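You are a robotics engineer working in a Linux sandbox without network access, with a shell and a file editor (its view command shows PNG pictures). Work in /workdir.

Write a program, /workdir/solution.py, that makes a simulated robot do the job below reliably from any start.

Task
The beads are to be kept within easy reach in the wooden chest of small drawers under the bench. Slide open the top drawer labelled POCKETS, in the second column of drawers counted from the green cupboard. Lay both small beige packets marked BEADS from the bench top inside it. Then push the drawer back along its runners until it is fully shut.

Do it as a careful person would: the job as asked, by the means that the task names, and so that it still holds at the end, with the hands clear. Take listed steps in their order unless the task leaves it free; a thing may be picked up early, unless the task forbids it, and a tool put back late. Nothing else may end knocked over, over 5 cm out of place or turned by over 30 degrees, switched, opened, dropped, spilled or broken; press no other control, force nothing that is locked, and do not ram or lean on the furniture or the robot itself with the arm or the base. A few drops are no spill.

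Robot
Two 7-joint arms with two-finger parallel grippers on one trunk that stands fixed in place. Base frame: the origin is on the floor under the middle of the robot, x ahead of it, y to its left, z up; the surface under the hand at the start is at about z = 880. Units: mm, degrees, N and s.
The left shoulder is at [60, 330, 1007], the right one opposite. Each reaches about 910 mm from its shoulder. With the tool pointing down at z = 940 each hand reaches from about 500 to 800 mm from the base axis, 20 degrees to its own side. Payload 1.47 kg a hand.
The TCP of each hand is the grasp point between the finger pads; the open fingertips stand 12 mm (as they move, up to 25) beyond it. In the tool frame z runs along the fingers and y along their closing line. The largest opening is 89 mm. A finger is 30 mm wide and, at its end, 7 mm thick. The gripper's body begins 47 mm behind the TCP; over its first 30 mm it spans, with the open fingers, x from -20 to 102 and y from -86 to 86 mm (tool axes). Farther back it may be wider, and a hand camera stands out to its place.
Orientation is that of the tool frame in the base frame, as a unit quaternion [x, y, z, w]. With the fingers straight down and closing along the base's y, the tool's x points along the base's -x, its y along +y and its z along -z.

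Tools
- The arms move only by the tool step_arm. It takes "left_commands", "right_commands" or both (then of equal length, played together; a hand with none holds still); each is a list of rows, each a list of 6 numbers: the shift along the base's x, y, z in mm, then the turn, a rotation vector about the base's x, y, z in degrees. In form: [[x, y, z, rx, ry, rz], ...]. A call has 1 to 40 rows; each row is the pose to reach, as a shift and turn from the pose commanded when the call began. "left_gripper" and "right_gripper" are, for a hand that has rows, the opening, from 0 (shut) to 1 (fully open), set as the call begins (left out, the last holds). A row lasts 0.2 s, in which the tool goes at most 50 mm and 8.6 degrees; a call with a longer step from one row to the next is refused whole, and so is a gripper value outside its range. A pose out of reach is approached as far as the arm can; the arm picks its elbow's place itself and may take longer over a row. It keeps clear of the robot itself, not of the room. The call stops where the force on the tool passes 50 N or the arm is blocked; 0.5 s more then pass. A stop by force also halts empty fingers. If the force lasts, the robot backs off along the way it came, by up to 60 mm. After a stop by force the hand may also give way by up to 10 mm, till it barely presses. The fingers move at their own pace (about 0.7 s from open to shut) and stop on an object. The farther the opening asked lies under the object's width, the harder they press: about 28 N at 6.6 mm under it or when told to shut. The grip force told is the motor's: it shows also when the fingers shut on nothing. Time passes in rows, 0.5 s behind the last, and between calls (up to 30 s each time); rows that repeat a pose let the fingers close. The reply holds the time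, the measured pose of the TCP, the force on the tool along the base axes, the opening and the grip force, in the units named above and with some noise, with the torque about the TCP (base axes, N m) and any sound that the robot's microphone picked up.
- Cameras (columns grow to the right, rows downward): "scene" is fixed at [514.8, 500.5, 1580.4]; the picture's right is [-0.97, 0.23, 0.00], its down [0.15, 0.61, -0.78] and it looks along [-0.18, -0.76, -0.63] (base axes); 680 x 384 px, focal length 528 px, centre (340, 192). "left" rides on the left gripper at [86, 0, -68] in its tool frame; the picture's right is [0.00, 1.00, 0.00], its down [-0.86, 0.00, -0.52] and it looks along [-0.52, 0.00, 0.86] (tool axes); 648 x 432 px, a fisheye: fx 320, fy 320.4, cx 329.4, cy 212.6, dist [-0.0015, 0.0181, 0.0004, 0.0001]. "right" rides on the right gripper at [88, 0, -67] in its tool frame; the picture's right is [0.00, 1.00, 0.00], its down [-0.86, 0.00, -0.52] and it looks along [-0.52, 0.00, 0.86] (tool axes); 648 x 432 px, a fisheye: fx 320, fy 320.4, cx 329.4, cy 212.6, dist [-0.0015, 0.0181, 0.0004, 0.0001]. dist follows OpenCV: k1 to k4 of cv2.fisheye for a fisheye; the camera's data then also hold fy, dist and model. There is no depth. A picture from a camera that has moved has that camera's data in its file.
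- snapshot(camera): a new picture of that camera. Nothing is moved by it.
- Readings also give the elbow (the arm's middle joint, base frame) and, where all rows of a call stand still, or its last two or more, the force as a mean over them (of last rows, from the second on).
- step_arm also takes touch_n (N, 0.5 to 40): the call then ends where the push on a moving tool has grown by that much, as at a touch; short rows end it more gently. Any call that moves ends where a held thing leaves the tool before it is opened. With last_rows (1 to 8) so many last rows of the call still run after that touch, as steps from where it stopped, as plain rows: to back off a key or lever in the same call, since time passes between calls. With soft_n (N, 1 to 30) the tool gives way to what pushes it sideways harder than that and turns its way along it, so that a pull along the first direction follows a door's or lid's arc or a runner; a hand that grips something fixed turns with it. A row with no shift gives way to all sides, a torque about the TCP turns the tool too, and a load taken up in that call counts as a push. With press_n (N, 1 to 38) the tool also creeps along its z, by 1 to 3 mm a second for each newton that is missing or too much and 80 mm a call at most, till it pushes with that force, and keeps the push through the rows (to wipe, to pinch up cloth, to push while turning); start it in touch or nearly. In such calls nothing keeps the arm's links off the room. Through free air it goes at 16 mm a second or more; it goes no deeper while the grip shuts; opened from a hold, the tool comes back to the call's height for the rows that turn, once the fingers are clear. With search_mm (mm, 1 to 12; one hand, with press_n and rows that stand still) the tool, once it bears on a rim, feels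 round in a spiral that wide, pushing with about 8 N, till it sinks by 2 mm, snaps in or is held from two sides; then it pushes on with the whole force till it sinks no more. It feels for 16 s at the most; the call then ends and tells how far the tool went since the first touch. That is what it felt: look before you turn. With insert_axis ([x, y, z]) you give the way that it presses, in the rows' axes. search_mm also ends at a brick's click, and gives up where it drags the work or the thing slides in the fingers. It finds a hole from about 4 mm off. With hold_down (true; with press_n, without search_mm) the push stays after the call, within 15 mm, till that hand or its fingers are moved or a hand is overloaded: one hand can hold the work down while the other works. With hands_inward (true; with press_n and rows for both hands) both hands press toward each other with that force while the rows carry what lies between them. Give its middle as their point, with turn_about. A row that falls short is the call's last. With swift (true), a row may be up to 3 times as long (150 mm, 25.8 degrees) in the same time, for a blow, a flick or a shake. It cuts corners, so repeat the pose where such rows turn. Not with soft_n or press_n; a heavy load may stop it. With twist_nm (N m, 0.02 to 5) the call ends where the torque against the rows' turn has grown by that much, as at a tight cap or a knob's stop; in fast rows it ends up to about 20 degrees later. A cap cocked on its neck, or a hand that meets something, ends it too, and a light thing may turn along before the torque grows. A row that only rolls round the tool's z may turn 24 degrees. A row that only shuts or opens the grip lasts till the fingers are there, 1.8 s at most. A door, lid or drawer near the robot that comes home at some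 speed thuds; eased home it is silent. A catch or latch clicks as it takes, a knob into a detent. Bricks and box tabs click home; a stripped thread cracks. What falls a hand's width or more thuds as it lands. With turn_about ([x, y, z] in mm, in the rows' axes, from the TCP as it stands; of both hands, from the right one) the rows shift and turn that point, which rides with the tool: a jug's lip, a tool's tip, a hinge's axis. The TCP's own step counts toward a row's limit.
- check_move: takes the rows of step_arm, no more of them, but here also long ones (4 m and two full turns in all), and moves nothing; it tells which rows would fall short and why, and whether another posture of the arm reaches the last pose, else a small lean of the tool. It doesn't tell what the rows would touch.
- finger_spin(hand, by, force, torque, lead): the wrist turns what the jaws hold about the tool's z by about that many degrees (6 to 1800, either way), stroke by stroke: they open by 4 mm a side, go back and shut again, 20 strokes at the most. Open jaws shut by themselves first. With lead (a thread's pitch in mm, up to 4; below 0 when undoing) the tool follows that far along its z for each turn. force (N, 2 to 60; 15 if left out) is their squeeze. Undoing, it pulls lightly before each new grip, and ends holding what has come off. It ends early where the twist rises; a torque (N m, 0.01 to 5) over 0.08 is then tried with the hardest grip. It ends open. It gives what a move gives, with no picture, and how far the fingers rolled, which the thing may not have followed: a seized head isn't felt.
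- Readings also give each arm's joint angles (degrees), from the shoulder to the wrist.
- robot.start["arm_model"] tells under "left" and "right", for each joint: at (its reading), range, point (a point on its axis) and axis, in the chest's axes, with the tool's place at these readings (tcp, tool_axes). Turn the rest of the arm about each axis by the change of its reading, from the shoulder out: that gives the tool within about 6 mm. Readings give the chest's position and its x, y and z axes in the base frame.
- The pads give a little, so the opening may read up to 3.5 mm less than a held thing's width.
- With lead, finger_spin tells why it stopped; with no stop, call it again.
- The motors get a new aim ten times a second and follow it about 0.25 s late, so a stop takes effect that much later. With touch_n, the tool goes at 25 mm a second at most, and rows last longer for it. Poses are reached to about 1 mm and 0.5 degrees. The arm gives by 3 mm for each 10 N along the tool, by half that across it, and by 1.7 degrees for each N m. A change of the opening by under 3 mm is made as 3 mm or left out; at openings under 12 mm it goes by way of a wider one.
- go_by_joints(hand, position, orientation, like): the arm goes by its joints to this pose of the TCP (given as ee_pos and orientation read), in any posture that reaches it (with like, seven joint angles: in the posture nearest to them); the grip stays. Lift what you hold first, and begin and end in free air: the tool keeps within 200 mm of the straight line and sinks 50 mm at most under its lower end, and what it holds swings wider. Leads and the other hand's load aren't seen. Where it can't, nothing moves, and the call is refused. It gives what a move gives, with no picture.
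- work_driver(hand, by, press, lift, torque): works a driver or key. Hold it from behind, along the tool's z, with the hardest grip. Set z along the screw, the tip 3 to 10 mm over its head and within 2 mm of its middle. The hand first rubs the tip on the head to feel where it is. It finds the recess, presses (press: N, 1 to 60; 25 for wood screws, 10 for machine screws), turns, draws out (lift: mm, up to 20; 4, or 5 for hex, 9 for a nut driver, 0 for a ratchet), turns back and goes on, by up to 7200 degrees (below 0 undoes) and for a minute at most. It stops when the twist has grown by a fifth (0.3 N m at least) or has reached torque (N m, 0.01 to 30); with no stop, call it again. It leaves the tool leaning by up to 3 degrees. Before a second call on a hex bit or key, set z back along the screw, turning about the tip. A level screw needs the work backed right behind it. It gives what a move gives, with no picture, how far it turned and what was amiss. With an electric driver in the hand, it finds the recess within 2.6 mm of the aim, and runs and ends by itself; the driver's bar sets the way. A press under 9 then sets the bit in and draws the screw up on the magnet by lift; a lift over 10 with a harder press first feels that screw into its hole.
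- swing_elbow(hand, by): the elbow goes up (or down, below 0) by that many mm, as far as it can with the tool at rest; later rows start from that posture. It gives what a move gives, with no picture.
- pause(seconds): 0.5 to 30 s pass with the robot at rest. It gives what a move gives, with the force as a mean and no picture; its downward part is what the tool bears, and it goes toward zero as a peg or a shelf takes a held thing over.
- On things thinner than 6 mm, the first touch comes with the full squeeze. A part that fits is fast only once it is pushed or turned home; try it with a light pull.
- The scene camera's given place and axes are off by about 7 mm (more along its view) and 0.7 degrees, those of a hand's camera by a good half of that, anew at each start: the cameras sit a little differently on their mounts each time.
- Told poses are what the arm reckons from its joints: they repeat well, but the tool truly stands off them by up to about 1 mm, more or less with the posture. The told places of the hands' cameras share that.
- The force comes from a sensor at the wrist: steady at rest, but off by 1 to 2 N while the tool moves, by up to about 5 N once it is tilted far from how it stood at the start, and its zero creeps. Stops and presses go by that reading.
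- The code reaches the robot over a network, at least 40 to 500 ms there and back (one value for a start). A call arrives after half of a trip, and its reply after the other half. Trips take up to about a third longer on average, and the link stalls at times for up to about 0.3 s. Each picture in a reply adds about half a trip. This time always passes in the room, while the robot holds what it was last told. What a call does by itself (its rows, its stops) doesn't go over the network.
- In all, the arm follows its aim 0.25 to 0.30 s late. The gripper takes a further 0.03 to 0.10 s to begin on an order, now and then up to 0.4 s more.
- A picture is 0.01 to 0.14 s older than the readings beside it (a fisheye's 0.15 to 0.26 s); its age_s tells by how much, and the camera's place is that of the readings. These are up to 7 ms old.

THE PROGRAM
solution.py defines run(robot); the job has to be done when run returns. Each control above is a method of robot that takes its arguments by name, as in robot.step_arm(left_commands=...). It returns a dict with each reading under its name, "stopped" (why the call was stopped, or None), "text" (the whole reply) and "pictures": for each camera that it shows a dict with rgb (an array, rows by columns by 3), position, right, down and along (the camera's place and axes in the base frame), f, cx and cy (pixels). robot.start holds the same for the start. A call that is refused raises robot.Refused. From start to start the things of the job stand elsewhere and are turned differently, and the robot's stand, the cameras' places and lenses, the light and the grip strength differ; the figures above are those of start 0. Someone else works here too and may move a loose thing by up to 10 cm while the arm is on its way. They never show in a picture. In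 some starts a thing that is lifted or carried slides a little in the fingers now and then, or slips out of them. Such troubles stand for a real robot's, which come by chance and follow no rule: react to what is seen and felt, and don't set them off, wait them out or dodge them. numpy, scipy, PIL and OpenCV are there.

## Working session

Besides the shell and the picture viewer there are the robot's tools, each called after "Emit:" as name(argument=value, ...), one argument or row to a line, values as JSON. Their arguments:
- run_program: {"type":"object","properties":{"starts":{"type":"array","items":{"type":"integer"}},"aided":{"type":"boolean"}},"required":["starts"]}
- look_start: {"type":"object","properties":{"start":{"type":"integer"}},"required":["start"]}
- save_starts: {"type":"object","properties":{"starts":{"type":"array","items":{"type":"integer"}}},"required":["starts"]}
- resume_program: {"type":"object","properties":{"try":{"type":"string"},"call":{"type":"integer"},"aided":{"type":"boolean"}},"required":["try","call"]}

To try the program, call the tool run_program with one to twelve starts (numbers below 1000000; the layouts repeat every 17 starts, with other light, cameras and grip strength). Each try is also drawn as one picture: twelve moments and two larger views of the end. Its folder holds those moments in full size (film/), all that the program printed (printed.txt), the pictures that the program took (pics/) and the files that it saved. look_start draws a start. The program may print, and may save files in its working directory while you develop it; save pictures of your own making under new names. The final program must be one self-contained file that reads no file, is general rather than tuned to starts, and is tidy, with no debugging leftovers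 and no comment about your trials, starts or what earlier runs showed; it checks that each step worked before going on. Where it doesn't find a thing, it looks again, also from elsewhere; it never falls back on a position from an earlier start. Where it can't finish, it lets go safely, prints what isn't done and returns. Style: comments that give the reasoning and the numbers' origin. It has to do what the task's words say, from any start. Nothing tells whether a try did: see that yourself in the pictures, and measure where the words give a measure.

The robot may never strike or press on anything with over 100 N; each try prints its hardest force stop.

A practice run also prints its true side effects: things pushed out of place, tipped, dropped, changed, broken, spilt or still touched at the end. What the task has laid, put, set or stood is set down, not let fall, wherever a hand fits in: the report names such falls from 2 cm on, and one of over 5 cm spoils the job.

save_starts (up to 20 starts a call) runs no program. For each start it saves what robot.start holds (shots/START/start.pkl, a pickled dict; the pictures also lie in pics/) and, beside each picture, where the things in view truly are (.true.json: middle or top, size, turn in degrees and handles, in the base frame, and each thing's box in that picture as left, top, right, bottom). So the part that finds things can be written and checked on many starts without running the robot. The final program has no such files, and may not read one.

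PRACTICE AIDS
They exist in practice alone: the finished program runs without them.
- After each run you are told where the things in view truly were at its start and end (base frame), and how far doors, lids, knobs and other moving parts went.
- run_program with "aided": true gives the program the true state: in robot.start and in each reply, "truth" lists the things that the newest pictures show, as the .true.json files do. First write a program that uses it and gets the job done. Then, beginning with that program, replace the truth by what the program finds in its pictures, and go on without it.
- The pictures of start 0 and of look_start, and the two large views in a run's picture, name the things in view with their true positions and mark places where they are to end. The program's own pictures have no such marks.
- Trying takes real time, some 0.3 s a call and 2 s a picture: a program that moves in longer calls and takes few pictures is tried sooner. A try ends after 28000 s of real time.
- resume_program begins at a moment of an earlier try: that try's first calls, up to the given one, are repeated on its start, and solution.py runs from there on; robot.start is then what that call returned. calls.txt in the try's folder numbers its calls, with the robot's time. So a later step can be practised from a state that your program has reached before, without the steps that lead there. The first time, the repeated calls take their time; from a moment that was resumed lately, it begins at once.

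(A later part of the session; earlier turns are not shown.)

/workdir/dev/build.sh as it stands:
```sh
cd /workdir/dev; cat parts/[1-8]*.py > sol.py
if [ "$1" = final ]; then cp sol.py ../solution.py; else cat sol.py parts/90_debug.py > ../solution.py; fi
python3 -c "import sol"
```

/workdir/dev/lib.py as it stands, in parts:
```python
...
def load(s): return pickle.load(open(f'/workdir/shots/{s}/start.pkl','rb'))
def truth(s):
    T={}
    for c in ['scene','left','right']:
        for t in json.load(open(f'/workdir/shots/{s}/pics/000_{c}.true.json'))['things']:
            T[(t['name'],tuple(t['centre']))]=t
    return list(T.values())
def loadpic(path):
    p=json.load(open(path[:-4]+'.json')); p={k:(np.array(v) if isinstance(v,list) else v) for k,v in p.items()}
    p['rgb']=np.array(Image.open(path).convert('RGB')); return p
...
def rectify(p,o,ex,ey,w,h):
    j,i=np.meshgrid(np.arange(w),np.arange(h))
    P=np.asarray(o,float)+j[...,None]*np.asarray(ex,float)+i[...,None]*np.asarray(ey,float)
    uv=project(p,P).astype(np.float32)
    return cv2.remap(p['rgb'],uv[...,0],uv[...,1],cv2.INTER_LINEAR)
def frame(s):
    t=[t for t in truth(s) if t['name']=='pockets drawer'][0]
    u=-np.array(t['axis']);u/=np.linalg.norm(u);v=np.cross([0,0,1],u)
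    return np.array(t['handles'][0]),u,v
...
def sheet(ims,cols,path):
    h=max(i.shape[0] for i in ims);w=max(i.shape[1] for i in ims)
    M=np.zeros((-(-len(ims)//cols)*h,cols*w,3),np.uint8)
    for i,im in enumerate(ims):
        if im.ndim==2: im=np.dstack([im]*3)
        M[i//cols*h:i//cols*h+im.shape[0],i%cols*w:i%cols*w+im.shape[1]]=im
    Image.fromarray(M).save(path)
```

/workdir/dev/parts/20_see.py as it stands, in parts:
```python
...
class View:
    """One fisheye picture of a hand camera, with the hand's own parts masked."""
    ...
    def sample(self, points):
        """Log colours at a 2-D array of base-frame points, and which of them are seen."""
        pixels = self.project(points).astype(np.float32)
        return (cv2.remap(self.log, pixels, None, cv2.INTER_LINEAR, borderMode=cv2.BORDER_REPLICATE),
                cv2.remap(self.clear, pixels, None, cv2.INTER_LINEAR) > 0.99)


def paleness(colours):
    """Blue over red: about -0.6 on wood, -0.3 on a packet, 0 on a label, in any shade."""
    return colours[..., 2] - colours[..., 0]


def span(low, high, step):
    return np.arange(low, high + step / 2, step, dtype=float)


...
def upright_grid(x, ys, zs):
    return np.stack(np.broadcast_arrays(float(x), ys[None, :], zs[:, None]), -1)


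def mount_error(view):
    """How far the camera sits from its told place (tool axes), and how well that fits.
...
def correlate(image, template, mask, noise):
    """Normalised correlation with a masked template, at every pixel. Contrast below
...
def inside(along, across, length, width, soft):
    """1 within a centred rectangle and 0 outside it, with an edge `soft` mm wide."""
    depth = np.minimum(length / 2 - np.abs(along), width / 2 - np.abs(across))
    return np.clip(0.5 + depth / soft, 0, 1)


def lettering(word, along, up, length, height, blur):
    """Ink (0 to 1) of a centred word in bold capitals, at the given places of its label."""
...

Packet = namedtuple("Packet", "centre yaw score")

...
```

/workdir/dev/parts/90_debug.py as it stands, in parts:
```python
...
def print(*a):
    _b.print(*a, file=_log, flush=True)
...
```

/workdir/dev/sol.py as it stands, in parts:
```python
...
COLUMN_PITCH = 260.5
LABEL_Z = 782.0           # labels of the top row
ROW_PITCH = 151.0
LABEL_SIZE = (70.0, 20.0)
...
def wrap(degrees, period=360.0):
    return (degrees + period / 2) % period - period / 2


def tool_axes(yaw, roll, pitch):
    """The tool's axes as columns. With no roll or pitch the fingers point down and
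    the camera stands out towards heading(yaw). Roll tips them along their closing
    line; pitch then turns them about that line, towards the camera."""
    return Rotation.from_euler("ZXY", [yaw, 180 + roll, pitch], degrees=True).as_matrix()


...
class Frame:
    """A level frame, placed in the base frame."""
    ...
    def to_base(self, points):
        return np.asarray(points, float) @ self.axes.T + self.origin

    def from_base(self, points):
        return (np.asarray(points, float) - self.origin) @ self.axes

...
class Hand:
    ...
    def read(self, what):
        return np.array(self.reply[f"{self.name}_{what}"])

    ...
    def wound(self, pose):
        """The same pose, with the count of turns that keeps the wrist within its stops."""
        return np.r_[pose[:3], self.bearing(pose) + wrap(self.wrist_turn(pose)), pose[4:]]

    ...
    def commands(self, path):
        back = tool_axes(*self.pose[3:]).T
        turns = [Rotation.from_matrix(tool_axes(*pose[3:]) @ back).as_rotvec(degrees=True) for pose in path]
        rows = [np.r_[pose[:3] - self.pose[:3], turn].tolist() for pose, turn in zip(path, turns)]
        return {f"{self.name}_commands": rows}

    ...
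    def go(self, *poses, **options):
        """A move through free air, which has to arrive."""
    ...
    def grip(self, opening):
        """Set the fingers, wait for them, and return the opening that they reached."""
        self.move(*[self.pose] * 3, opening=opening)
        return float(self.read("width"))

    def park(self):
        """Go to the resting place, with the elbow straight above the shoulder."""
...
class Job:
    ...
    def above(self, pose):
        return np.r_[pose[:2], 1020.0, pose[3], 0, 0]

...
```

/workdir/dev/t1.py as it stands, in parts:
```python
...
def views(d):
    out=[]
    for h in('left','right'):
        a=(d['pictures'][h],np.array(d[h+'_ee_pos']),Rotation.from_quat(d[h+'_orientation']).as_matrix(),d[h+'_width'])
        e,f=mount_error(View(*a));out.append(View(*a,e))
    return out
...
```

```bash
cd /workdir/dev; cat kin.py; cat t1.py; cat t2.py; ls ../runs/008_start1 ../runs/008_start1/pics; cat ../runs/008_start15/log.txt | cut -c1-420; nproc
```

```text
import numpy as np
from scipy.spatial.transform import Rotation as Rot
def rodr(a,t):
    K=np.array([[0,-a[2],a[1]],[a[2],0,-a[0]],[-a[1],a[0],0]]);return np.eye(3)+np.sin(t)*K+(1-np.cos(t))*K@K
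class Arm:
    def __init__(s,start,hand):
        m=start['arm_model'][hand];c=np.array(start['chest position'])
        s.at=np.array(m['at']);s.lo,s.hi=np.array(m['range']).T
        s.pt=np.array(m['point'])+c;s.ax=np.array(m['axis']);s.ax/=np.linalg.norm(s.ax,axis=1)[:,None]
        s.tcp=np.array(m['tcp'])+c;s.R=np.array(m['tool_axes']).T
    def fk(s,q):
        R=np.eye(3);t=np.zeros(3);P=[];A=[]
        for i in range(7):
            P.append(R@s.pt[i]+t);A.append(R@s.ax[i])
            r=rodr(s.ax[i],np.radians(q[i]-s.at[i]));t=t+R@(s.pt[i]-r@s.pt[i]);R=R@r
        return R@s.tcp+t,R@s.R,np.array(P),np.array(A)
    def ik(s,q,p,R,n=40):
        q=np.array(q,float)
        for _ in range(n):
            x,Q,P,A=s.fk(q)
            e=np.r_[(p-x)/300,Rot.from_matrix(R@Q.T).as_rotvec()]
            if np.linalg.norm(e)<1e-3:break
            J=np.vstack([np.cross(A,x-P).T/300,A.T])
            d=J.T@np.linalg.solve(J@J.T+1e-3*np.eye(6),e);d*=min(1,.3/np.abs(d).max())
            q=np.clip(q+np.degrees(d),s.lo+2,s.hi-2)
        return q,np.linalg.norm(e)
def handle_R(u,tilt,side,swing=0):
    t=np.radians(tilt);v=np.cross([0,0,1],u)
    z=np.cos(t)*u-np.sin(t)*np.array([0,0,1]);x=side*v
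    R=np.c_[x,np.cross(z,x),z]
    return rodr(R[:,1]*np.sign(R[2,1]),np.radians(swing))@R
import lib,time,sys,numpy as np
from sol import *
np.set_printoptions(precision=1,suppress=True,linewidth=200)
def views(d):
    out=[]
    for h in('left','right'):
        a=(d['pictures'][h],np.array(d[h+'_ee_pos']),Rotation.from_quat(d[h+'_orientation']).as_matrix(),d[h+'_width'])
        e,f=mount_error(View(*a));out.append(View(*a,e))
    return out
if __name__=='__main__':
  E=[]
  for s in range(51):
    d=lib.load(s);t0=time.time();V=views(d);H,u,v=lib.frame(s)
    b=find_bench(V);y=find_column(V,b);h=b.from_base(H);ey=b.yaw-np.degrees(np.arctan2(u[1],u[0]))
    e=(ey,h[0],np.nan if y is None else y-h[1]);E.append(e)
    if not(abs(ey)<.5 and abs(h[0])<4 and abs(e[2])<6):print(s,np.array(e),'%.1fs'%(time.time()-t0))
  print(np.nanmean(E,0),np.nanstd(E,0)*10,time.time()-t0)
from t1 import *
TP=[];FP=[];miss=0
for s in range(51):
    d=lib.load(s);V=views(d);H,u,v=lib.frame(s);B=Frame([H[0],H[1],0],np.degrees(np.arctan2(u[1],u[0])))
    T=[(B.from_base(t['centre']),t['yaw']-B.yaw) for t in lib.truth(s) if 'beads' in t['name']]
    if s in(0,17,34,1,18):print(s,T)
    for w in V:
        t0=time.time();P=find_packets(w,B,(-20,400),(-650,500),880);dt=time.time()-t0
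        for p in P:
            k=min(T,key=lambda t:np.linalg.norm(t[0][:2]-p.centre[:2]));e=p.centre[:2]-k[0][:2]
            if np.linalg.norm(e)<15: TP.append((p.score,*e,wrap(p.yaw-k[1]),np.linalg.norm(B.to_base(p.centre)-w.position)))
            else: FP.append((round(p.score,2),s,p.centre[:2].tolist()))
        for t in T:
            c,cl=w.sample(B.to_base(level_grid(span(-30,30,5),span(-30,30,5),9)+t[0]))
            if cl.all() and not any(np.linalg.norm(t[0][:2]-p.centre[:2])<15 for p in P):print('miss',s,t,np.linalg.norm(B.to_base(t[0])-w.position))
TP=np.array(TP);np.set_printoptions(precision=2)
print(dt,len(TP),np.sort(TP[:,0])[:20],np.median(TP[:,0]));near=TP[TP[:,4]<480];print(near.mean(0),near.std(0),np.abs(near).max(0),near[:,0].min());print(len(FP),sorted(FP)[::-1][:12])
../runs/008_start1:
calls.txt
film
film.png
log.txt
pics
printed.txt
solution.py

../runs/008_start1/pics:
000_left.json
000_left.png
000_right.json
000_right.png
000_scene.json
000_scene.png
026_right.json
026_right.png
029_right.json
029_right.png
  [2] 6s l [249.5, 659.6, 1060.1] q[22, -48, -55, 118, -38, 94, -54] F[0.0, 0.3, 0.1] w88.8/0
  [3] 8s l [250.2, 659.7, 1059.7] q[-49, -19, -9, 121, -3, 78, -87] F[-0.2, 0.2, 0.4] w88.8/0
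  [5] 13s r [249.2, -659.1, 1060.0] q[2, -32, -48, 120, -24, 84, -68] F[0.2, 0.1, 0.2] w88.8/0
  [6] 15s r [249.8, -658.4, 1059.3] q[-49, -20, -9, 121, -3, 78, -87] F[-0.2, 0.2, 0.0] w88.8/0
  [7] check_move right hand would fall short: row 14 (row 14: the arm would meet the robot's body; short by 19.0 mm and 0.0 degrees; another posture of the arm reaches the last pose)
right (1, 0) -51 [536, 389, 456, 431, 410, 395, 383, 376, 372, 470] right hand would fall short: row 14 (row 14: the arm would meet the robot's body; short by 19.0 mm and 0.0 degrees; another posture of the arm reaches the last pose)
  [8] check_move right hand would fall short: row 8, 15, 17, 18 (row 8: the arm would meet the other arm; short by 42.0 mm and 13.0 degrees; another posture of the arm reaches the last po
right (1, -15) -36 [569, 492, 509, 487, 469, 458, 449, 443, 454, 483] right hand would fall short: row 8, 15, 17, 18 (row 8: the arm would meet the other arm; short by 42.0 mm and 13.0 degrees; another posture of the arm reaches the last pose)
  [9] check_move right hand would fall short: row 13 (row 13: the arm would meet the robot's body; short by 26.0 mm and 0.0 degrees; another posture of the arm reaches the last pose)
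right (1, 15) -36 [510, 307, 425, 394, 367, 347, 331, 320, 297, 458] right hand would fall short: row 13 (row 13: the arm would meet the robot's body; short by 26.0 mm and 0.0 degrees; another posture of the arm reaches the last pose)
  [10] check_move right hand would fall short: row 8, 9, 10, 11, 12, 13, 14, 15, 16, 17 (row 8: the arm would meet the robot's body; short by 30.0 mm and 10.0 degrees; another posture of t
right (-1, 0) -28 [536, 389, 456, 431, 410, 395, 383, 376, 372, 470] right hand would fall short: row 8, 9, 10, 11, 12, 13, 14, 15, 16, 17 (row 8: the arm would meet the robot's body; short by 30.0 mm and 10.0 degrees; another posture of the arm reaches the last pose)
  [11] check_move right hand would fall short: row 13 (row 13: the arm would meet the robot's body; short by 44.0 mm and 0.0 degrees; another posture of the arm reaches the last pose)
right (-1, -15) -13 [510, 307, 425, 394, 367, 347, 331, 320, 297, 458] right hand would fall short: row 13 (row 13: the arm would meet the robot's body; short by 44.0 mm and 0.0 degrees; another posture of the arm reaches the last pose)
  [12] check_move right hand would fall short: row 8, 9, 10, 11, 14, 15, 16, 17 (row 8: the arm would meet the other arm; short by 41.0 mm and 15.0 degrees; another posture of the arm reac
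right (-1, 15) -13 [569, 492, 509, 487, 469, 458, 449, 443, 454, 483] right hand would fall short: row 8, 9, 10, 11, 14, 15, 16, 17 (row 8: the arm would meet the other arm; short by 41.0 mm and 15.0 degrees; another posture of the arm reaches the last pose)
  [13] check_move left hand would fall short: row 12 (row 12: the arm would meet the robot's body; short by 26.0 mm and 0.0 degrees; another posture of the arm reaches the last pose)
left (-1, -15) 47 [420, 268, 327, 292, 261, 239, 222, 211, 218, 322] left hand would fall short: row 12 (row 12: the arm would meet the robot's body; short by 26.0 mm and 0.0 degrees; another posture of the arm reaches the last pose)
  [14] check_move left hand would fall short: row 6, 7, 8, 9, 12 (row 6: the arm would meet the robot's body; short by 20.0 mm and 6.0 degrees; another posture of the arm reaches the last 
left (1, 15) 63 [420, 268, 327, 292, 261, 239, 222, 211, 218, 322] left hand would fall short: row 6, 7, 8, 9, 12 (row 6: the arm would meet the robot's body; short by 20.0 mm and 6.0 degrees; another posture of the arm reaches the last pose)
  [15] check_move left hand would fall short: row 12 (row 12: the arm would meet the robot's body; short by 18.0 mm and 0.0 degrees; another posture of the arm reaches the last pose)
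left (-1, 0) 95 [398, 178, 298, 257, 220, 190, 165, 148, 137, 314] left hand would fall short: row 12 (row 12: the arm would meet the robot's body; short by 18.0 mm and 0.0 degrees; another posture of the arm reaches the last pose)
  [16] check_move left hand would fall short: row 6, 7, 8, 9, 10, 11, 12, 13, 14 (row 6: the arm would meet the robot's body; short by 48.0 mm and 18.0 degrees; another posture of the arm 
left (1, 0) 110 [398, 178, 298, 257, 220, 190, 165, 148, 137, 314] left hand would fall short: row 6, 7, 8, 9, 10, 11, 12, 13, 14 (row 6: the arm would meet the robot's body; short by 48.0 mm and 18.0 degrees; another posture of the arm reaches the last pose)
  [17] check_move left hand would fall short: row 12, 13, 14, 15 (row 12: the arm would meet the robot's body; short by 26.0 mm and 0.0 degrees; another posture of the arm reaches the last
left (-1, 15) 146 [385, 153, 303, 256, 213, 173, 140, 112, 70, 307] left hand would fall short: row 12, 13, 14, 15 (row 12: the arm would meet the robot's body; short by 26.0 mm and 0.0 degrees; another posture of the arm reaches the last pose)
  [18] check_move left hand would fall short: row 12, 13, 14, 15, 16 (row 12: the arm would meet the robot's body; short by 23.0 mm and 2.0 degrees; another posture of the arm reaches the 
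left (1, -15) 161 [385, 153, 303, 256, 213, 173, 140, 112, 70, 307] left hand would fall short: row 12, 13, 14, 15, 16 (row 12: the arm would meet the robot's body; short by 23.0 mm and 2.0 degrees; another posture of the arm reaches the last pose)
  [19] check_move right hand would fall short: row 17 (row 17: the arm would meet the robot's body; short by 19.0 mm and 0.0 degrees; another posture of the arm reaches the last pose)
  [20] check_move right hand would fall short: row 10, 17, 19, 20 (row 10: the arm would meet the robot's body; short by 43.0 mm and 13.0 degrees; another posture of the arm reaches the la
  [21] check_move right hand would fall short: row 17 (row 17: the arm would meet the robot's body; short by 26.0 mm and 0.0 degrees; another posture of the arm reaches the last pose)
  [22] check_move right hand would fall short: row 10, 11, 12, 13, 14, 15, 16, 17, 18, 19, 20 (row 10: the arm would meet the robot's body; short by 29.0 mm and 10.0 degrees; another postu
  [23] check_move right hand would fall short: row 17 (row 17: the arm would meet the robot's body; short by 44.0 mm and 0.0 degrees; another posture of the arm reaches the last pose)
  [24] check_move right hand would fall short: row 10, 11, 12, 13, 14, 17, 18, 19, 20 (row 10: the arm would meet the other arm; short by 42.0 mm and 14.0 degrees; another posture of the a
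  [25] check_move left hand would fall short: row 15 (row 15: the arm would meet the robot's body; short by 26.0 mm and 0.0 degrees; another posture of the arm reaches the last pose)
  [26] check_move left hand would fall short: row 8, 9, 10, 11, 12, 15 (row 8: the arm would meet the robot's body; short by 22.0 mm and 7.0 degrees; another posture of the arm reaches the
  [27] check_move left hand would fall short: row 15 (row 15: the arm would meet the robot's body; short by 18.0 mm and 0.0 degrees; another posture of the arm reaches the last pose)
  [28] check_move left hand would fall short: row 8, 9, 10, 11, 12, 13, 14, 15, 16, 17 (row 8: the arm would meet the robot's body; short by 55.0 mm and 19.0 degrees; another posture of th
  [29] check_move left hand would fall short: row 15, 16, 17, 18 (row 15: the arm would meet the robot's body; short by 26.0 mm and 0.0 degrees; another posture of the arm reaches the last
  [30] check_move left hand would fall short: row 14, 15, 16, 17, 18 (row 14: the arm would meet the robot's body; short by 23.0 mm and 2.0 degrees; another posture of the arm reaches the 
2
```

View /workdir/start0/pics/000_scene.png

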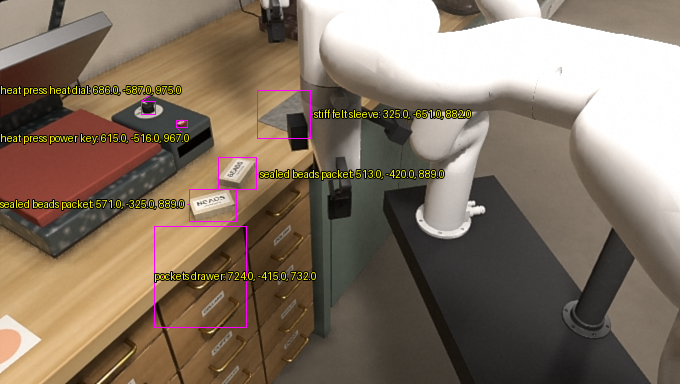

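```bash
cd /workdir/dev; cat > t3.py <<'E'
import lib,glob,numpy as np,cv2
from sol import *
ims=[]
for s in (1,12,13):
    H,u,v=lib.frame(s)
    for f in sorted(glob.glob(f'../runs/008_start{s}/pics/0[1-9]*.png')):
        p=lib.loadpic(f)
        o=np.r_[H[:2],0]+30*u+100*v+[0,0,830]
        im=lib.rectify(p,o,-v/3,[0,0,-1/3],600,330);ims.append(im);print(f,H,(p['position']-H)@np.c_[u,v,[0,0,1]])
lib.sheet(ims,2,'/tmp/a.png')
E
python3 t3.py; cat ../runs/008_start1/pics/026_right.json
```

```text
../runs/008_start1/pics/026_right.png [560. 219. 743.] [-211.    18.4  121.8]
../runs/008_start1/pics/029_right.png [560. 219. 743.] [-152.1   36.3   87.8]
../runs/008_start12/pics/025_left.png [ 480. -312.  743.] [-195.16147161  -89.09545443  114.5       ]
../runs/008_start12/pics/028_left.png [ 480. -312.  743.] [-134.77455249  -88.95403307   78.6       ]
../runs/008_start13/pics/025_left.png [728.   6. 743.] [-196.71710653   85.41849917  113.7       ]
../runs/008_start13/pics/028_left.png [728.   6. 743.] [-136.0473447    85.70134188   78.9       ]
{"position": [349.0, 237.4, 864.8], "right": [0.4985, -0.0033, 0.8669], "down": [-0.2453, -0.9596, 0.1374], "along": [0.8315, -0.2812, -0.4791], "f": 320.0, "cx": 329.4, "cy": 212.6, "fy": 320.4, "dist": [-0.0015, 0.0181, 0.0004, 0.0001], "model": "fisheye", "age_s": 0.216}
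```

View /tmp/a.png

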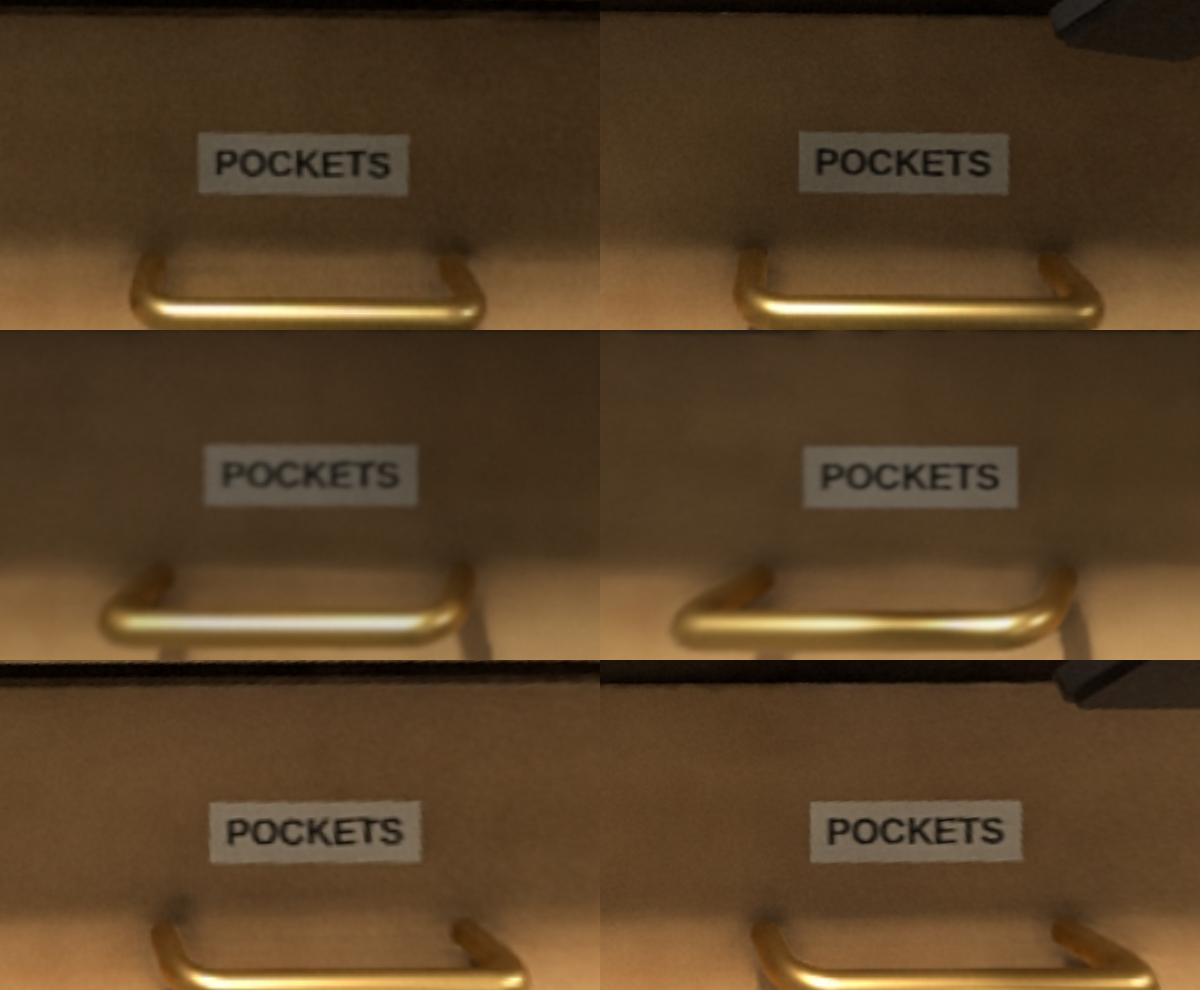

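```bash
cd /workdir/dev; cat > t4.py <<'E'
from t1 import *
ims=[]
for s in range(17):
    d=lib.load(s);V=views(d);H,u,v=lib.frame(s);B=Frame([H[0],H[1],0],np.degrees(np.arctan2(u[1],u[0])))
    T=lib.truth(s)
    print(s,H,round(B.yaw),[(np.round(B.from_base(t['centre'])[:2]).tolist(),round(wrap(t['yaw']-B.yaw,180))) for t in T if 'beads' in t['name']],[(t['name'][-4:],np.round(B.from_base(t['centre'])).tolist()) for t in T if 'key' in t['name'] or 'felt' in t['name']][:2], 'shoulders',np.round(B.from_base([60,330,0])[:2]),np.round(B.from_base([60,-330,0])[:2]))
print(set(t['name'] for s in range(17) for t in lib.truth(s)))
print([t for t in lib.truth(0) if 'beads' in t['name']][0])
E
python3 t4.py; ls ../runs/005_start2/pics ../runs/004_start2/pics; cat ../runs/005_start2/printed.txt | tail -30 | cut -c1-250
```

```text
0 [ 586. -276.  743.] -45 [([24.0, -45.0], 56), ([50.0, -153.0], -76)] [(' key', [190.0, -149.0, 967.0]), ('eeve', [81.0, -450.0, 882.0])] shoulders [-800.   57.] [-334. -410.]
1 [560. 219. 743.] 0 [([101.0, 17.0], 49), ([36.0, -298.0], 73)] [] shoulders [-500.  111.] [-500. -549.]
2 [560. 169. 743.] 0 [([24.0, 68.0], 31), ([88.0, -86.0], -14)] [(' key', [190.0, -149.0, 967.0])] shoulders [-500.  161.] [-500. -499.]
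3 [560. 169. 743.] 0 [([33.0, -95.0], 88), ([173.0, -281.0], -14)] [('eeve', [80.0, -449.0, 882.0]), (' key', [190.0, -149.0, 967.0])] shoulders [-500.  161.] [-500. -499.]
4 [510. 169. 743.] 0 [([66.0, -54.0], -77), ([86.0, -236.0], 26)] [(' key', [190.0, -149.0, 967.0]), ('eeve', [80.0, -449.0, 882.0])] shoulders [-450.  161.] [-450. -499.]
5 [560. 169. 743.] 0 [([84.0, 59.0], 10), ([97.0, -275.0], 16)] [(' key', [190.0, -149.0, 967.0]), ('eeve', [80.0, -449.0, 882.0])] shoulders [-500.  161.] [-500. -499.]
6 [610. 169. 743.] 0 [([14.0, -141.0], 15), ([5.0, -306.0], 88)] [('eeve', [80.0, -449.0, 882.0]), (' key', [190.0, -149.0, 967.0])] shoulders [-550.  161.] [-550. -499.]
7 [510. 169. 743.] 0 [([29.0, -22.0], -53), ([23.0, -157.0], 84)] [(' key', [190.0, -149.0, 967.0]), ('eeve', [80.0, -449.0, 882.0])] shoulders [-450.  161.] [-450. -499.]
8 [560. 169. 743.] 0 [([19.0, -280.0], -88), ([116.0, -288.0], 16)] [(' key', [190.0, -149.0, 967.0]), ('eeve', [80.0, -449.0, 882.0])] shoulders [-500.  161.] [-500. -499.]
9 [560. 219. 743.] 0 [([9.0, -239.0], -12), ([101.0, -31.0], 16)] [(' key', [190.0, -149.0, 967.0]), ('eeve', [80.0, -449.0, 882.0])] shoulders [-500.  111.] [-500. -549.]
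10 [560. 119. 743.] 0 [([17.0, -136.0], -65), ([141.0, -298.0], 7)] [('eeve', [80.0, -449.0, 882.0]), (' key', [190.0, -149.0, 967.0])] shoulders [-500.  211.] [-500. -449.]
11 [ 480. -312.  743.] -45 [([9.0, -179.0], -61), ([11.0, -284.0], -6)] [(' key', [190.0, -149.0, 967.0]), ('eeve', [80.0, -449.0, 882.0])] shoulders [-751.  157.] [-284. -310.]
12 [ 480. -312.  743.] -45 [([13.0, 33.0], -86), ([43.0, -224.0], 81)] [(' key', [190.0, -149.0, 967.0]), ('eeve', [80.0, -449.0, 882.0])] shoulders [-751.  157.] [-284. -310.]
13 [728.   6. 743.] -45 [([4.0, -6.0], 66), ([58.0, -195.0], -21)] [('eeve', [80.0, -449.0, 882.0]), (' key', [190.0, -148.0, 967.0])] shoulders [-701. -243.] [-235. -710.]
14 [560. 169. 743.] 0 [([186.0, -342.0], 86), ([64.0, -228.0], 27)] [('eeve', [80.0, -449.0, 882.0]), (' key', [190.0, -149.0, 967.0])] shoulders [-500.  161.] [-500. -499.]
15 [510. 119. 743.] 0 [([62.0, -135.0], 30), ([172.0, -303.0], 72)] [('eeve', [80.0, -449.0, 882.0]), (' key', [190.0, -149.0, 967.0])] shoulders [-450.  211.] [-450. -449.]
16 [560. 169. 743.] 0 [([44.0, -6.0], 79), ([34.0, -280.0], 69)] [('eeve', [80.0, -449.0, 882.0]), (' key', [190.0, -149.0, 967.0])] shoulders [-500.  161.] [-500. -499.]
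{'transfer film', 'pockets drawer', 'heat press', 'heat press power key', 'heat press platen', 'wax drawer', 'heat press heat dial', 'snap fastener', 'stiff felt sleeve', 'sealed beads packet'}
{'name': 'sealed beads packet', 'centre': [571.0, -325.0, 889.0], 'size': [80.0, 50.0, 18.0], 'yaw': -169.0, 'tilt': 0, 'foot_top_z': [880.0, 898.0], 'box': [426, 200, 465, 259]}
../runs/004_start2/pics:
000_left.json
000_left.png
000_right.json
000_right.png
000_scene.json
000_scene.png
032_scene.json
032_scene.png

../runs/005_start2/pics:
033_scene.json
033_scene.png
35.9 right [551.1, 168.9, 748.1] [43.6, 54.8, 16.6, 88.8, -104.8, 55.1, 42.6] F [-2.4, -0.6, 1.3] w 9.6 23.3 None []
35.9 left [249.6, 599.9, 1099.7] [-62.2, -28.4, 5.3, 121.7, 2.6, 86.7, 122.1] F [0.2, -0.1, 0.0] w 0.0 13.8 None []
[20.8, 245.0, 1290.0]
38.0 right [506.9, 168.9, 748.2] [45.3, 51.7, 18.8, 95.3, -104.7, 59.3, 46.5] F [4.9, 3.4, 1.0] w 9.6 22.7 None []
   want [501.3 169.  748. ] [-0.2 -0.2  0.1] [-0.21, -0.03, 0.18]
   >> ["right joints allow a turn about the tool's z of: [130.0, -220.0]"] None ['stopped', 'text', "right joints allow a turn about the tool's z of", 'truth', 'pictures']
40.2 right [457.3, 169.0, 750.0] [43.9, 47.1, 22.9, 100.7, -97.0, 56.8, 43.1] F [4.7, 3.0, 0.9] w 9.9 23.1 None []
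   want [452.2 169.  749.2] [-0.3 -0.6  0. ] [-0.37, -0.1, 0.19]
   >> ["right joints allow a turn about the tool's z of: [130.0, -220.0]"] None ['stopped', 'text', "right joints allow a turn about the tool's z of", 'truth', 'pictures']
42.5 right [408.8, 168.7, 751.8] [42.2, 43.4, 27.1, 105.1, -88.8, 54.2, 39.2] F [5.1, 3.2, -0.4] w 9.9 22.7 None []
   want [403.1 169.  750.3] [-0.2 -0.6  0.3] [-0.4, -0.14, 0.2]
   >> ["right joints allow a turn about the tool's z of: [130.0, -210.0]"] None ['stopped', 'text', "right joints allow a turn about the tool's z of", 'truth', 'pictures']
44.7 right [361.4, 168.8, 753.4] [40.4, 40.9, 31.5, 108.0, -79.9, 52.6, 35.0] F [6.1, 1.4, 1.4] w 9.9 23.2 None []
   want [354.3 169.  751.2] [-0.5 -1.1  0. ] [-0.47, -0.22, 0.44]
   >> ["right joints allow a turn about the tool's z of: [140.0, -210.0]"] None ['stopped', 'text', "right joints allow a turn about the tool's z of", 'truth', 'pictures']
46.9 right [311.2, 168.9, 753.5] [43.6, 39.1, 33.2, 111.5, -78.3, 54.7, 39.2] F [6.1, 0.8, 2.0] w 9.9 22.5 None []
   want [304.3 169.  751.2] [-0.4 -0.7  0.1] [-0.34, -0.19, 0.33]
   >> ["right joints allow a turn about the tool's z of: [130.0, -210.0]"] None ['stopped', 'text', "right joints allow a turn about the tool's z of", 'truth', 'pictures']
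48.7 right [281.2, 168.9, 753.5] [44.6, 38.8, 35.8, 113.0, -78.0, 57.1, 41.9] F [6.3, 0.8, 2.3] w 9.9 22.5 None []
   want [274.3 169.  751.2] [-0.4 -0.7  0.1] [-0.33, -0.19, 0.36]
   >> ["right joints allow a turn about the tool's z of: [130.0, -220.0]"] None ['stopped', 'text', "right joints allow a turn about the tool's z of", 'truth', 'pictures']
51.1 right [281.2, 168.9, 753.5] [44.6, 38.8, 35.8, 113.0, -77.9, 57.0, 41.7] F [-1.1, -0.2, 0.7] w 26.5 0.0 None []
   >> ["right joints allow a turn about the tool's z of: [130.0, -210.0]"] None ['stopped', 'text', "right joints allow a turn about the tool's z of", 'truth', 'pictures']
52.4 right [245.3, 169.4, 792.3] [45.0, 32.9, 39.8, 115.7, -71.8, 59.2, 41.0] F [-0.9, -0.3, 0.6] w 26.5 0.0 None []
   >> ["right joints allow a turn about the tool's z of: [140.0, -210.0]"] None ['stopped', 'text', "right joints allow a turn about the tool's z of", 'truth', 'pictures']
   >> ['right hand would fall short: row 1, 2, 3, 4 (row 1: the arm would meet the other arm; short by 13.0 mm and 0.0 degrees; no clear posture reaches the last pose from here; it does with the tool turned by [0.0, 15.0, 0.0] degrees about the base 
53.6 right [245.4, 168.7, 817.1] [43.7, 29.5, 41.4, 116.2, -68.6, 59.8, 38.2] F [-1.2, 0.1, 1.0] w 26.5 0.1 None []
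   >> ['right hand out of reach, approached as far as the arm can: row 1 (row 1: the arm would meet the other arm; short by 13.0 mm and 0.0 degrees)', "right joints allow a turn about the tool's z of: [140.0, -210.0]"] None ['stopped', 'text', 'right
```

```bash
cd /workdir/dev; cat > t5.py <<'E'
import lib,numpy as np,cv2
from sol import *
ims=[]
for s in (2,15,14,10,5,3):
    d=lib.load(s);H,u,v=lib.frame(s)
    for h in ('left','right'):
        p=d['pictures'][h]
        o=np.r_[H[:2],880]+400*u+350*v
        im=lib.rectify(p,o,-v*1.5,-u*1.5,600,320);ims.append(im)
lib.sheet(ims,2,'/tmp/a.png')
E
python3 t5.py
```

```text
(no output)
```

View /tmp/a.png

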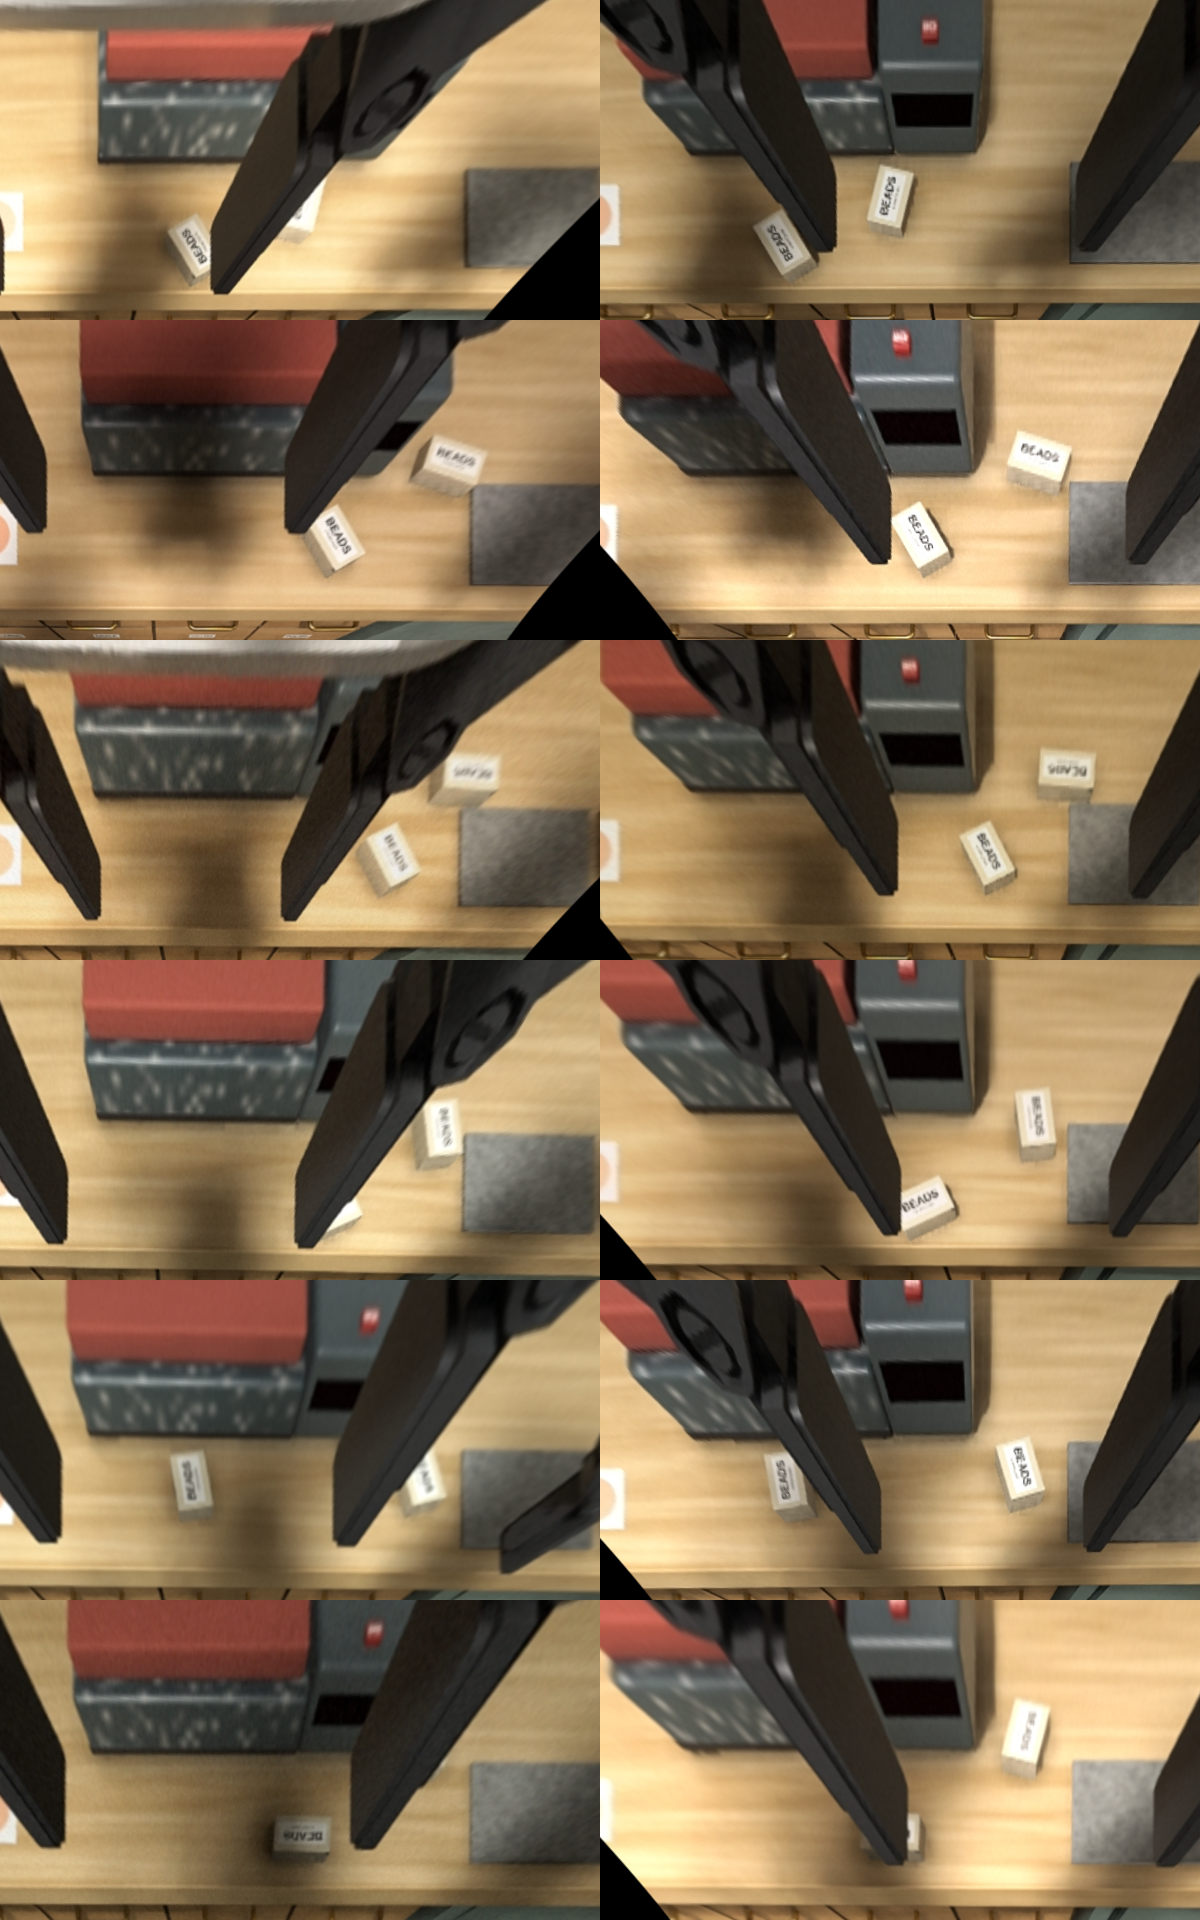

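```bash
cd /workdir/dev; cp parts/40_job.py /tmp/40_old.py; cat sol.py > ../solution.py; cat >> ../solution.py <<'E'

def run(robot):
    job = Job(robot)
    job.bench = Frame([510,119,0],0)
    for hand in job.hands:
        hand.park()
    h=job.hands[1]
    def pose(pulled,slope,depth=10,pitch=0):
        angles=(90.0,slope-90,pitch)
        return h.wound(job.bench.pose(np.array([-pulled,0,743])-depth*tool_axes(*angles)[:,2],*angles))
    h.go(job.above(pose(150,55)))
    for op in (89,10):
        h.grip(op)
        for slope in (50,55,60,65):
            out=[]
            for depth in (10,16):
                path=[pose(150,slope,100),pose(150,slope,depth)]+[pose(p,slope,depth) for p in range(230,330,5)]
                t=robot.check_move(**h.commands(path))["text"]
                out.append(225+5*(int(t.split("row ")[1].split(",")[0].split(" ")[0])-3) if "fall short" in t else 999)
            print(op,slope,out)
E
```

```text
(no output)
```

Emit:
run_program(
  starts=[15],
)

```text
start 15: the program ran to its end; ended at 26 s after 25 calls; force stops 0; side effects: none; picture: runs/009_start15/film.png
truly, at the start (base frame, mm): pockets drawer middle [705.0, 119.0, 732.0], slid to 0.0 (shut 0.0, open 328.0); sealed beads packet middle [572.0, -16.0, 889.0], turned -150.0 degrees; sealed beads packet middle [682.0, -184.0, 889.0], turned -108.0 degrees; stiff felt sleeve middle [590.0, -330.0, 882.0], turned -90.0 degrees; heat press power key middle [700.0, -30.0, 967.0], slid to -0.0 (shut 0.0, open 3.0); transfer film middle [590.0, 490.0, 880.0], turned -90.0 degrees; heat press platen middle [840.0, 180.0, 1139.0], turned to 0.0 degrees (shut 42.0, open 0.0)
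truly, at the end (base frame, mm): pockets drawer middle [705.0, 119.0, 732.0], slid to 0.0 (shut 0.0, open 328.0); sealed beads packet middle [572.0, -16.0, 889.0], turned -150.0 degrees; sealed beads packet middle [682.0, -184.0, 889.0], turned -108.0 degrees; snap fastener middle [570.0, 720.0, 883.0], turned 180.0 degrees; heat press power key middle [700.0, -30.0, 967.0], slid to -0.0 (shut 0.0, open 3.0); transfer film middle [590.0, 590.0, 880.0], turned -90.0 degrees; snap fastener middle [610.0, 720.0, 883.0], turned 180.0 degrees; transfer film middle [590.0, 490.0, 880.0], turned -90.0 degrees; leather cuff tab middle [600.0, 850.0, 881.0], turned -90.0 degrees; snap fastener middle [650.0, 720.0, 883.0], turned 180.0 degrees
truly, parts that move: pockets drawer slides from 0 (shut) to 328 (open) mm: 0 at the start, 0 to 0 on the way, 0 at the end; heat press power key slides from 0 (shut) to 3 (open) mm: -0 at the start, -0 to -0 on the way, -0 at the end; heat press platen turns from 42 (shut) to 0 (open) degrees: 0 at the start, 0 to 0 on the way, 0 at the end
89 50 [240, 245]
89 55 [260, 275]
89 60 [280, 280]
89 65 [285, 285]
10 50 [999, 999]
10 55 [999, 320]
10 60 [999, 999]
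10 65 [999, 999]
```

```bash
cd /workdir/dev; python3 - <<'E'
import re
p='parts/20_see.py';s=open(p).read()
new='''def find_label(view, bench, front):
    """The middle of the POCKETS label on a drawer front within 40 mm of x = front, or None.

    The label's height is known, so the line of sight to it tells how far out the
    drawer stands.
    """
    along, up = np.meshgrid(span(44, -44, -1.0), span(-16, 16, 1.0))  # it reads towards -y
    paper = inside(along, up, *LABEL_SIZE, soft=2)
    ink = lettering("POCKETS", along, up, 59, 9.5, 1.2)
    best, point = 0.0, None
    for x in front + span(-40, 40, 8):
        grid = upright_grid(x, span(-90, 90, 1.0), LABEL_Z + span(-28, 28, 1.0))
        colours, clear = view.sample(bench.to_base(grid))
        colour = correlate(paleness(colours), paper, np.ones_like(paper), 0.02)
        word = correlate(colours[..., 1], -ink, inside(along, up, 67, 17, 1), 0.02)
        match = np.sqrt(np.maximum(colour, 0) * np.maximum(word, 0)) * clear
        if match.max() > best:
            best, point = match.max(), grid[np.unravel_index(match.argmax(), match.shape)]
    print("label", round(best, 2), point)
    if best < 0.7:
        return None
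    camera = bench.from_base(view.position)
    return camera + (point - camera) * (LABEL_Z - camera[2]) / (point[2] - camera[2])


Packet = namedtuple('''
s=s.replace('Packet = namedtuple(',new,1);open(p,'w').write(s)
p='parts/10_head.py';s=open(p).read()
s=s.replace('LABEL_Z = 782.0 ','LABEL_Z = 776.5 ');open(p,'w').write(s)
E
sh build.sh; cat >> lib.py <<'E'
def view_of(path,s,opening=88.8):
    """View of a saved picture; the tool pose follows from the camera's mount at the start."""
    import sol
    h=path[:-4].split('_')[-1];d=load(s) if isinstance(s,int) else s;p0=d['pictures'][h]
    R0=sol.Rotation.from_quat(d[h+'_orientation']).as_matrix();t0=np.array(d[h+'_ee_pos'])
    e,_=sol.mount_error(sol.View(p0,t0,R0,d[h+'_width']))
    C0=np.c_[p0['right'],p0['down'],p0['along']];p=loadpic(path);C=np.c_[p['right'],p['down'],p['along']]
    R=C@C0.T@R0;t=p['position']-R@R0.T@(p0['position']-t0)
    return sol.View(p,t,R,opening,e)
E
cat > t3.py <<'E'
import lib,glob,numpy as np,cv2
from sol import *
np.set_printoptions(precision=1,suppress=True)
for s in (1,12,13):
    H,u,v=lib.frame(s);B=Frame([H[0],H[1],0],np.degrees(np.arctan2(u[1],u[0])))
    for f in sorted(glob.glob(f'../runs/008_start{s}/pics/0[1-9]*.png')):
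        V=lib.view_of(f,s);print(f);print(find_label(V,B,30))
        for dy,dz in ((260.5,0),(-260.5,0),(0,-151),(260.5,-151),(-260.5,-151)):
            find_label(V,Frame(B.to_base([0,dy,dz]),B.yaw),30)
E
python3 t3.py
```

```text
../runs/008_start1/pics/026_right.png
label 0.89 [ 30.    1.  775.5]
[ 27.3   1.2 776.5]
label 0.0 None
label 0.57 [ 30.    1.  772.5]
label 0.8 [ 30.    2.  773.5]
label 0.15 [ 70.  -89.  748.5]
label 0.76 [ 30.   -3.  770.5]
../runs/008_start1/pics/029_right.png
label 0.86 [ 30.    1.  776.5]
[ 30.    1.  776.5]
label 0.0 None
label 0.22 [ 54.   89.  804.5]
label 0.76 [ 30.    2.  774.5]
label 0.0 None
label 0.66 [ 30.    0.  770.5]
../runs/008_start12/pics/025_left.png
label 0.92 [ 30.    0.  777.5]
[ 33.    1.1 776.5]
label 0.8 [ 30.    1.  777.5]
label 0.0 None
label 0.8 [ 38.    3.  770.5]
label 0.75 [ 30.    1.  778.5]
label 0.0 None
../runs/008_start12/pics/028_left.png
label 0.92 [ 30.    0.  776.5]
[ 30.    0.  776.5]
label 0.8 [ 30.    3.  776.5]
label 0.0 None
label 0.74 [ 30.    0.  777.5]
label 0.76 [ 30.    2.  776.5]
label 0.0 None
../runs/008_start13/pics/025_left.png
label 0.87 [ 30.    1.  775.5]
[ 27.3   2.1 776.5]
label 0.0 None
label 0.6 [ 30.    2.  777.5]
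label 0.78 [ 30.    0.  774.5]
label 0.0 None
label 0.78 [ 30.   -1.  777.5]
../runs/008_start13/pics/028_left.png
label 0.87 [ 30.    1.  775.5]
[ 26.6   2.8 776.5]
label 0.0 None
label 0.61 [ 30.    2.  777.5]
label 0.75 [ 30.    0.  774.5]
label 0.0 None
label 0.78 [ 30.   -1.  777.5]
```

```bash
cd /workdir/dev; cat > t3.py <<'E'
import lib,glob,numpy as np,cv2
from sol import *
np.set_printoptions(precision=2,suppress=True,linewidth=200)
def score(view,bench,L,Hh,blur,mh,show=None):
    st=0.7
    along, up = np.meshgrid(span(42, -42, -st), span(-14, 14, st))
    paper = inside(along, up, *LABEL_SIZE, soft=2)
    ink = lettering("POCKETS", along, up, L, Hh, blur)
    grid = upright_grid(30, span(-60, 60, st), LABEL_Z + span(-28, 28, st))
    colours, clear = view.sample(bench.to_base(grid))
    colour = correlate(paleness(colours), paper, np.ones_like(paper), 0.02)
    word = correlate(colours[..., 1], -ink, inside(along, up, 66, mh, 1), 0.02)
    if show is not None: show+= [np.clip(np.exp(colours[::-1,::-1])*1.5,0,255).astype(np.uint8)]
    return (word*(colour>0.7)*clear).max(),ink
D=[]
for s in (1,12,13):
    H,u,v=lib.frame(s);B=Frame([H[0],H[1],0],np.degrees(np.arctan2(u[1],u[0])))
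    for f in sorted(glob.glob(f'../runs/008_start{s}/pics/0[1-9]*.png')):
        D.append((lib.view_of(f,s),[Frame(B.to_base([0,dy,dz]),B.yaw) for dy,dz in ((0,0),(260.5,0),(-260.5,0),(0,-151),(260.5,-151),(-260.5,-151))]))
for L,Hh,blur,mh in [(59,9.5,.8,17),(59,9.5,.8,10),(58,9.5,.8,10),(60,9.5,.8,10),(59,9,.8,9),(59,9.5,1.1,9),(59,9.5,.6,9)]:
    S=np.array([[score(V,b,L,Hh,blur,mh)[0] for b in Bs] for V,Bs in D]);print(L,Hh,blur,mh,S[:,0],S[:,1:].max(1))
ims=[]
for V,Bs in D:
    for b in Bs: _,ink=score(V,b,59,9.5,.8,10,ims)
ims.append((255-255*ink[::-1,::-1]).astype(np.uint8))
lib.sheet(ims,6,'/tmp/a.png')
E
python3 t3.py
```

```text
59 9.5 0.8 17 [0.87 0.86 0.9  0.91 0.85 0.87] [0.62 0.58 0.6  0.6  0.59 0.58]
59 9.5 0.8 10 [0.83 0.82 0.86 0.88 0.8  0.85] [0.36 0.38 0.33 0.29 0.33 0.37]
58 9.5 0.8 10 [0.83 0.82 0.86 0.87 0.79 0.83] [0.37 0.36 0.36 0.32 0.36 0.36]
60 9.5 0.8 10 [0.78 0.78 0.81 0.84 0.77 0.81] [0.33 0.36 0.28 0.26 0.29 0.35]
59 9 0.8 9 [0.85 0.83 0.88 0.91 0.81 0.86] [0.35 0.37 0.32 0.29 0.33 0.37]
59 9.5 1.1 9 [0.81 0.78 0.88 0.87 0.77 0.8 ] [0.36 0.36 0.38 0.34 0.33 0.36]
59 9.5 0.6 9 [0.83 0.83 0.82 0.87 0.79 0.86] [0.3  0.34 0.25 0.23 0.28 0.34]
```

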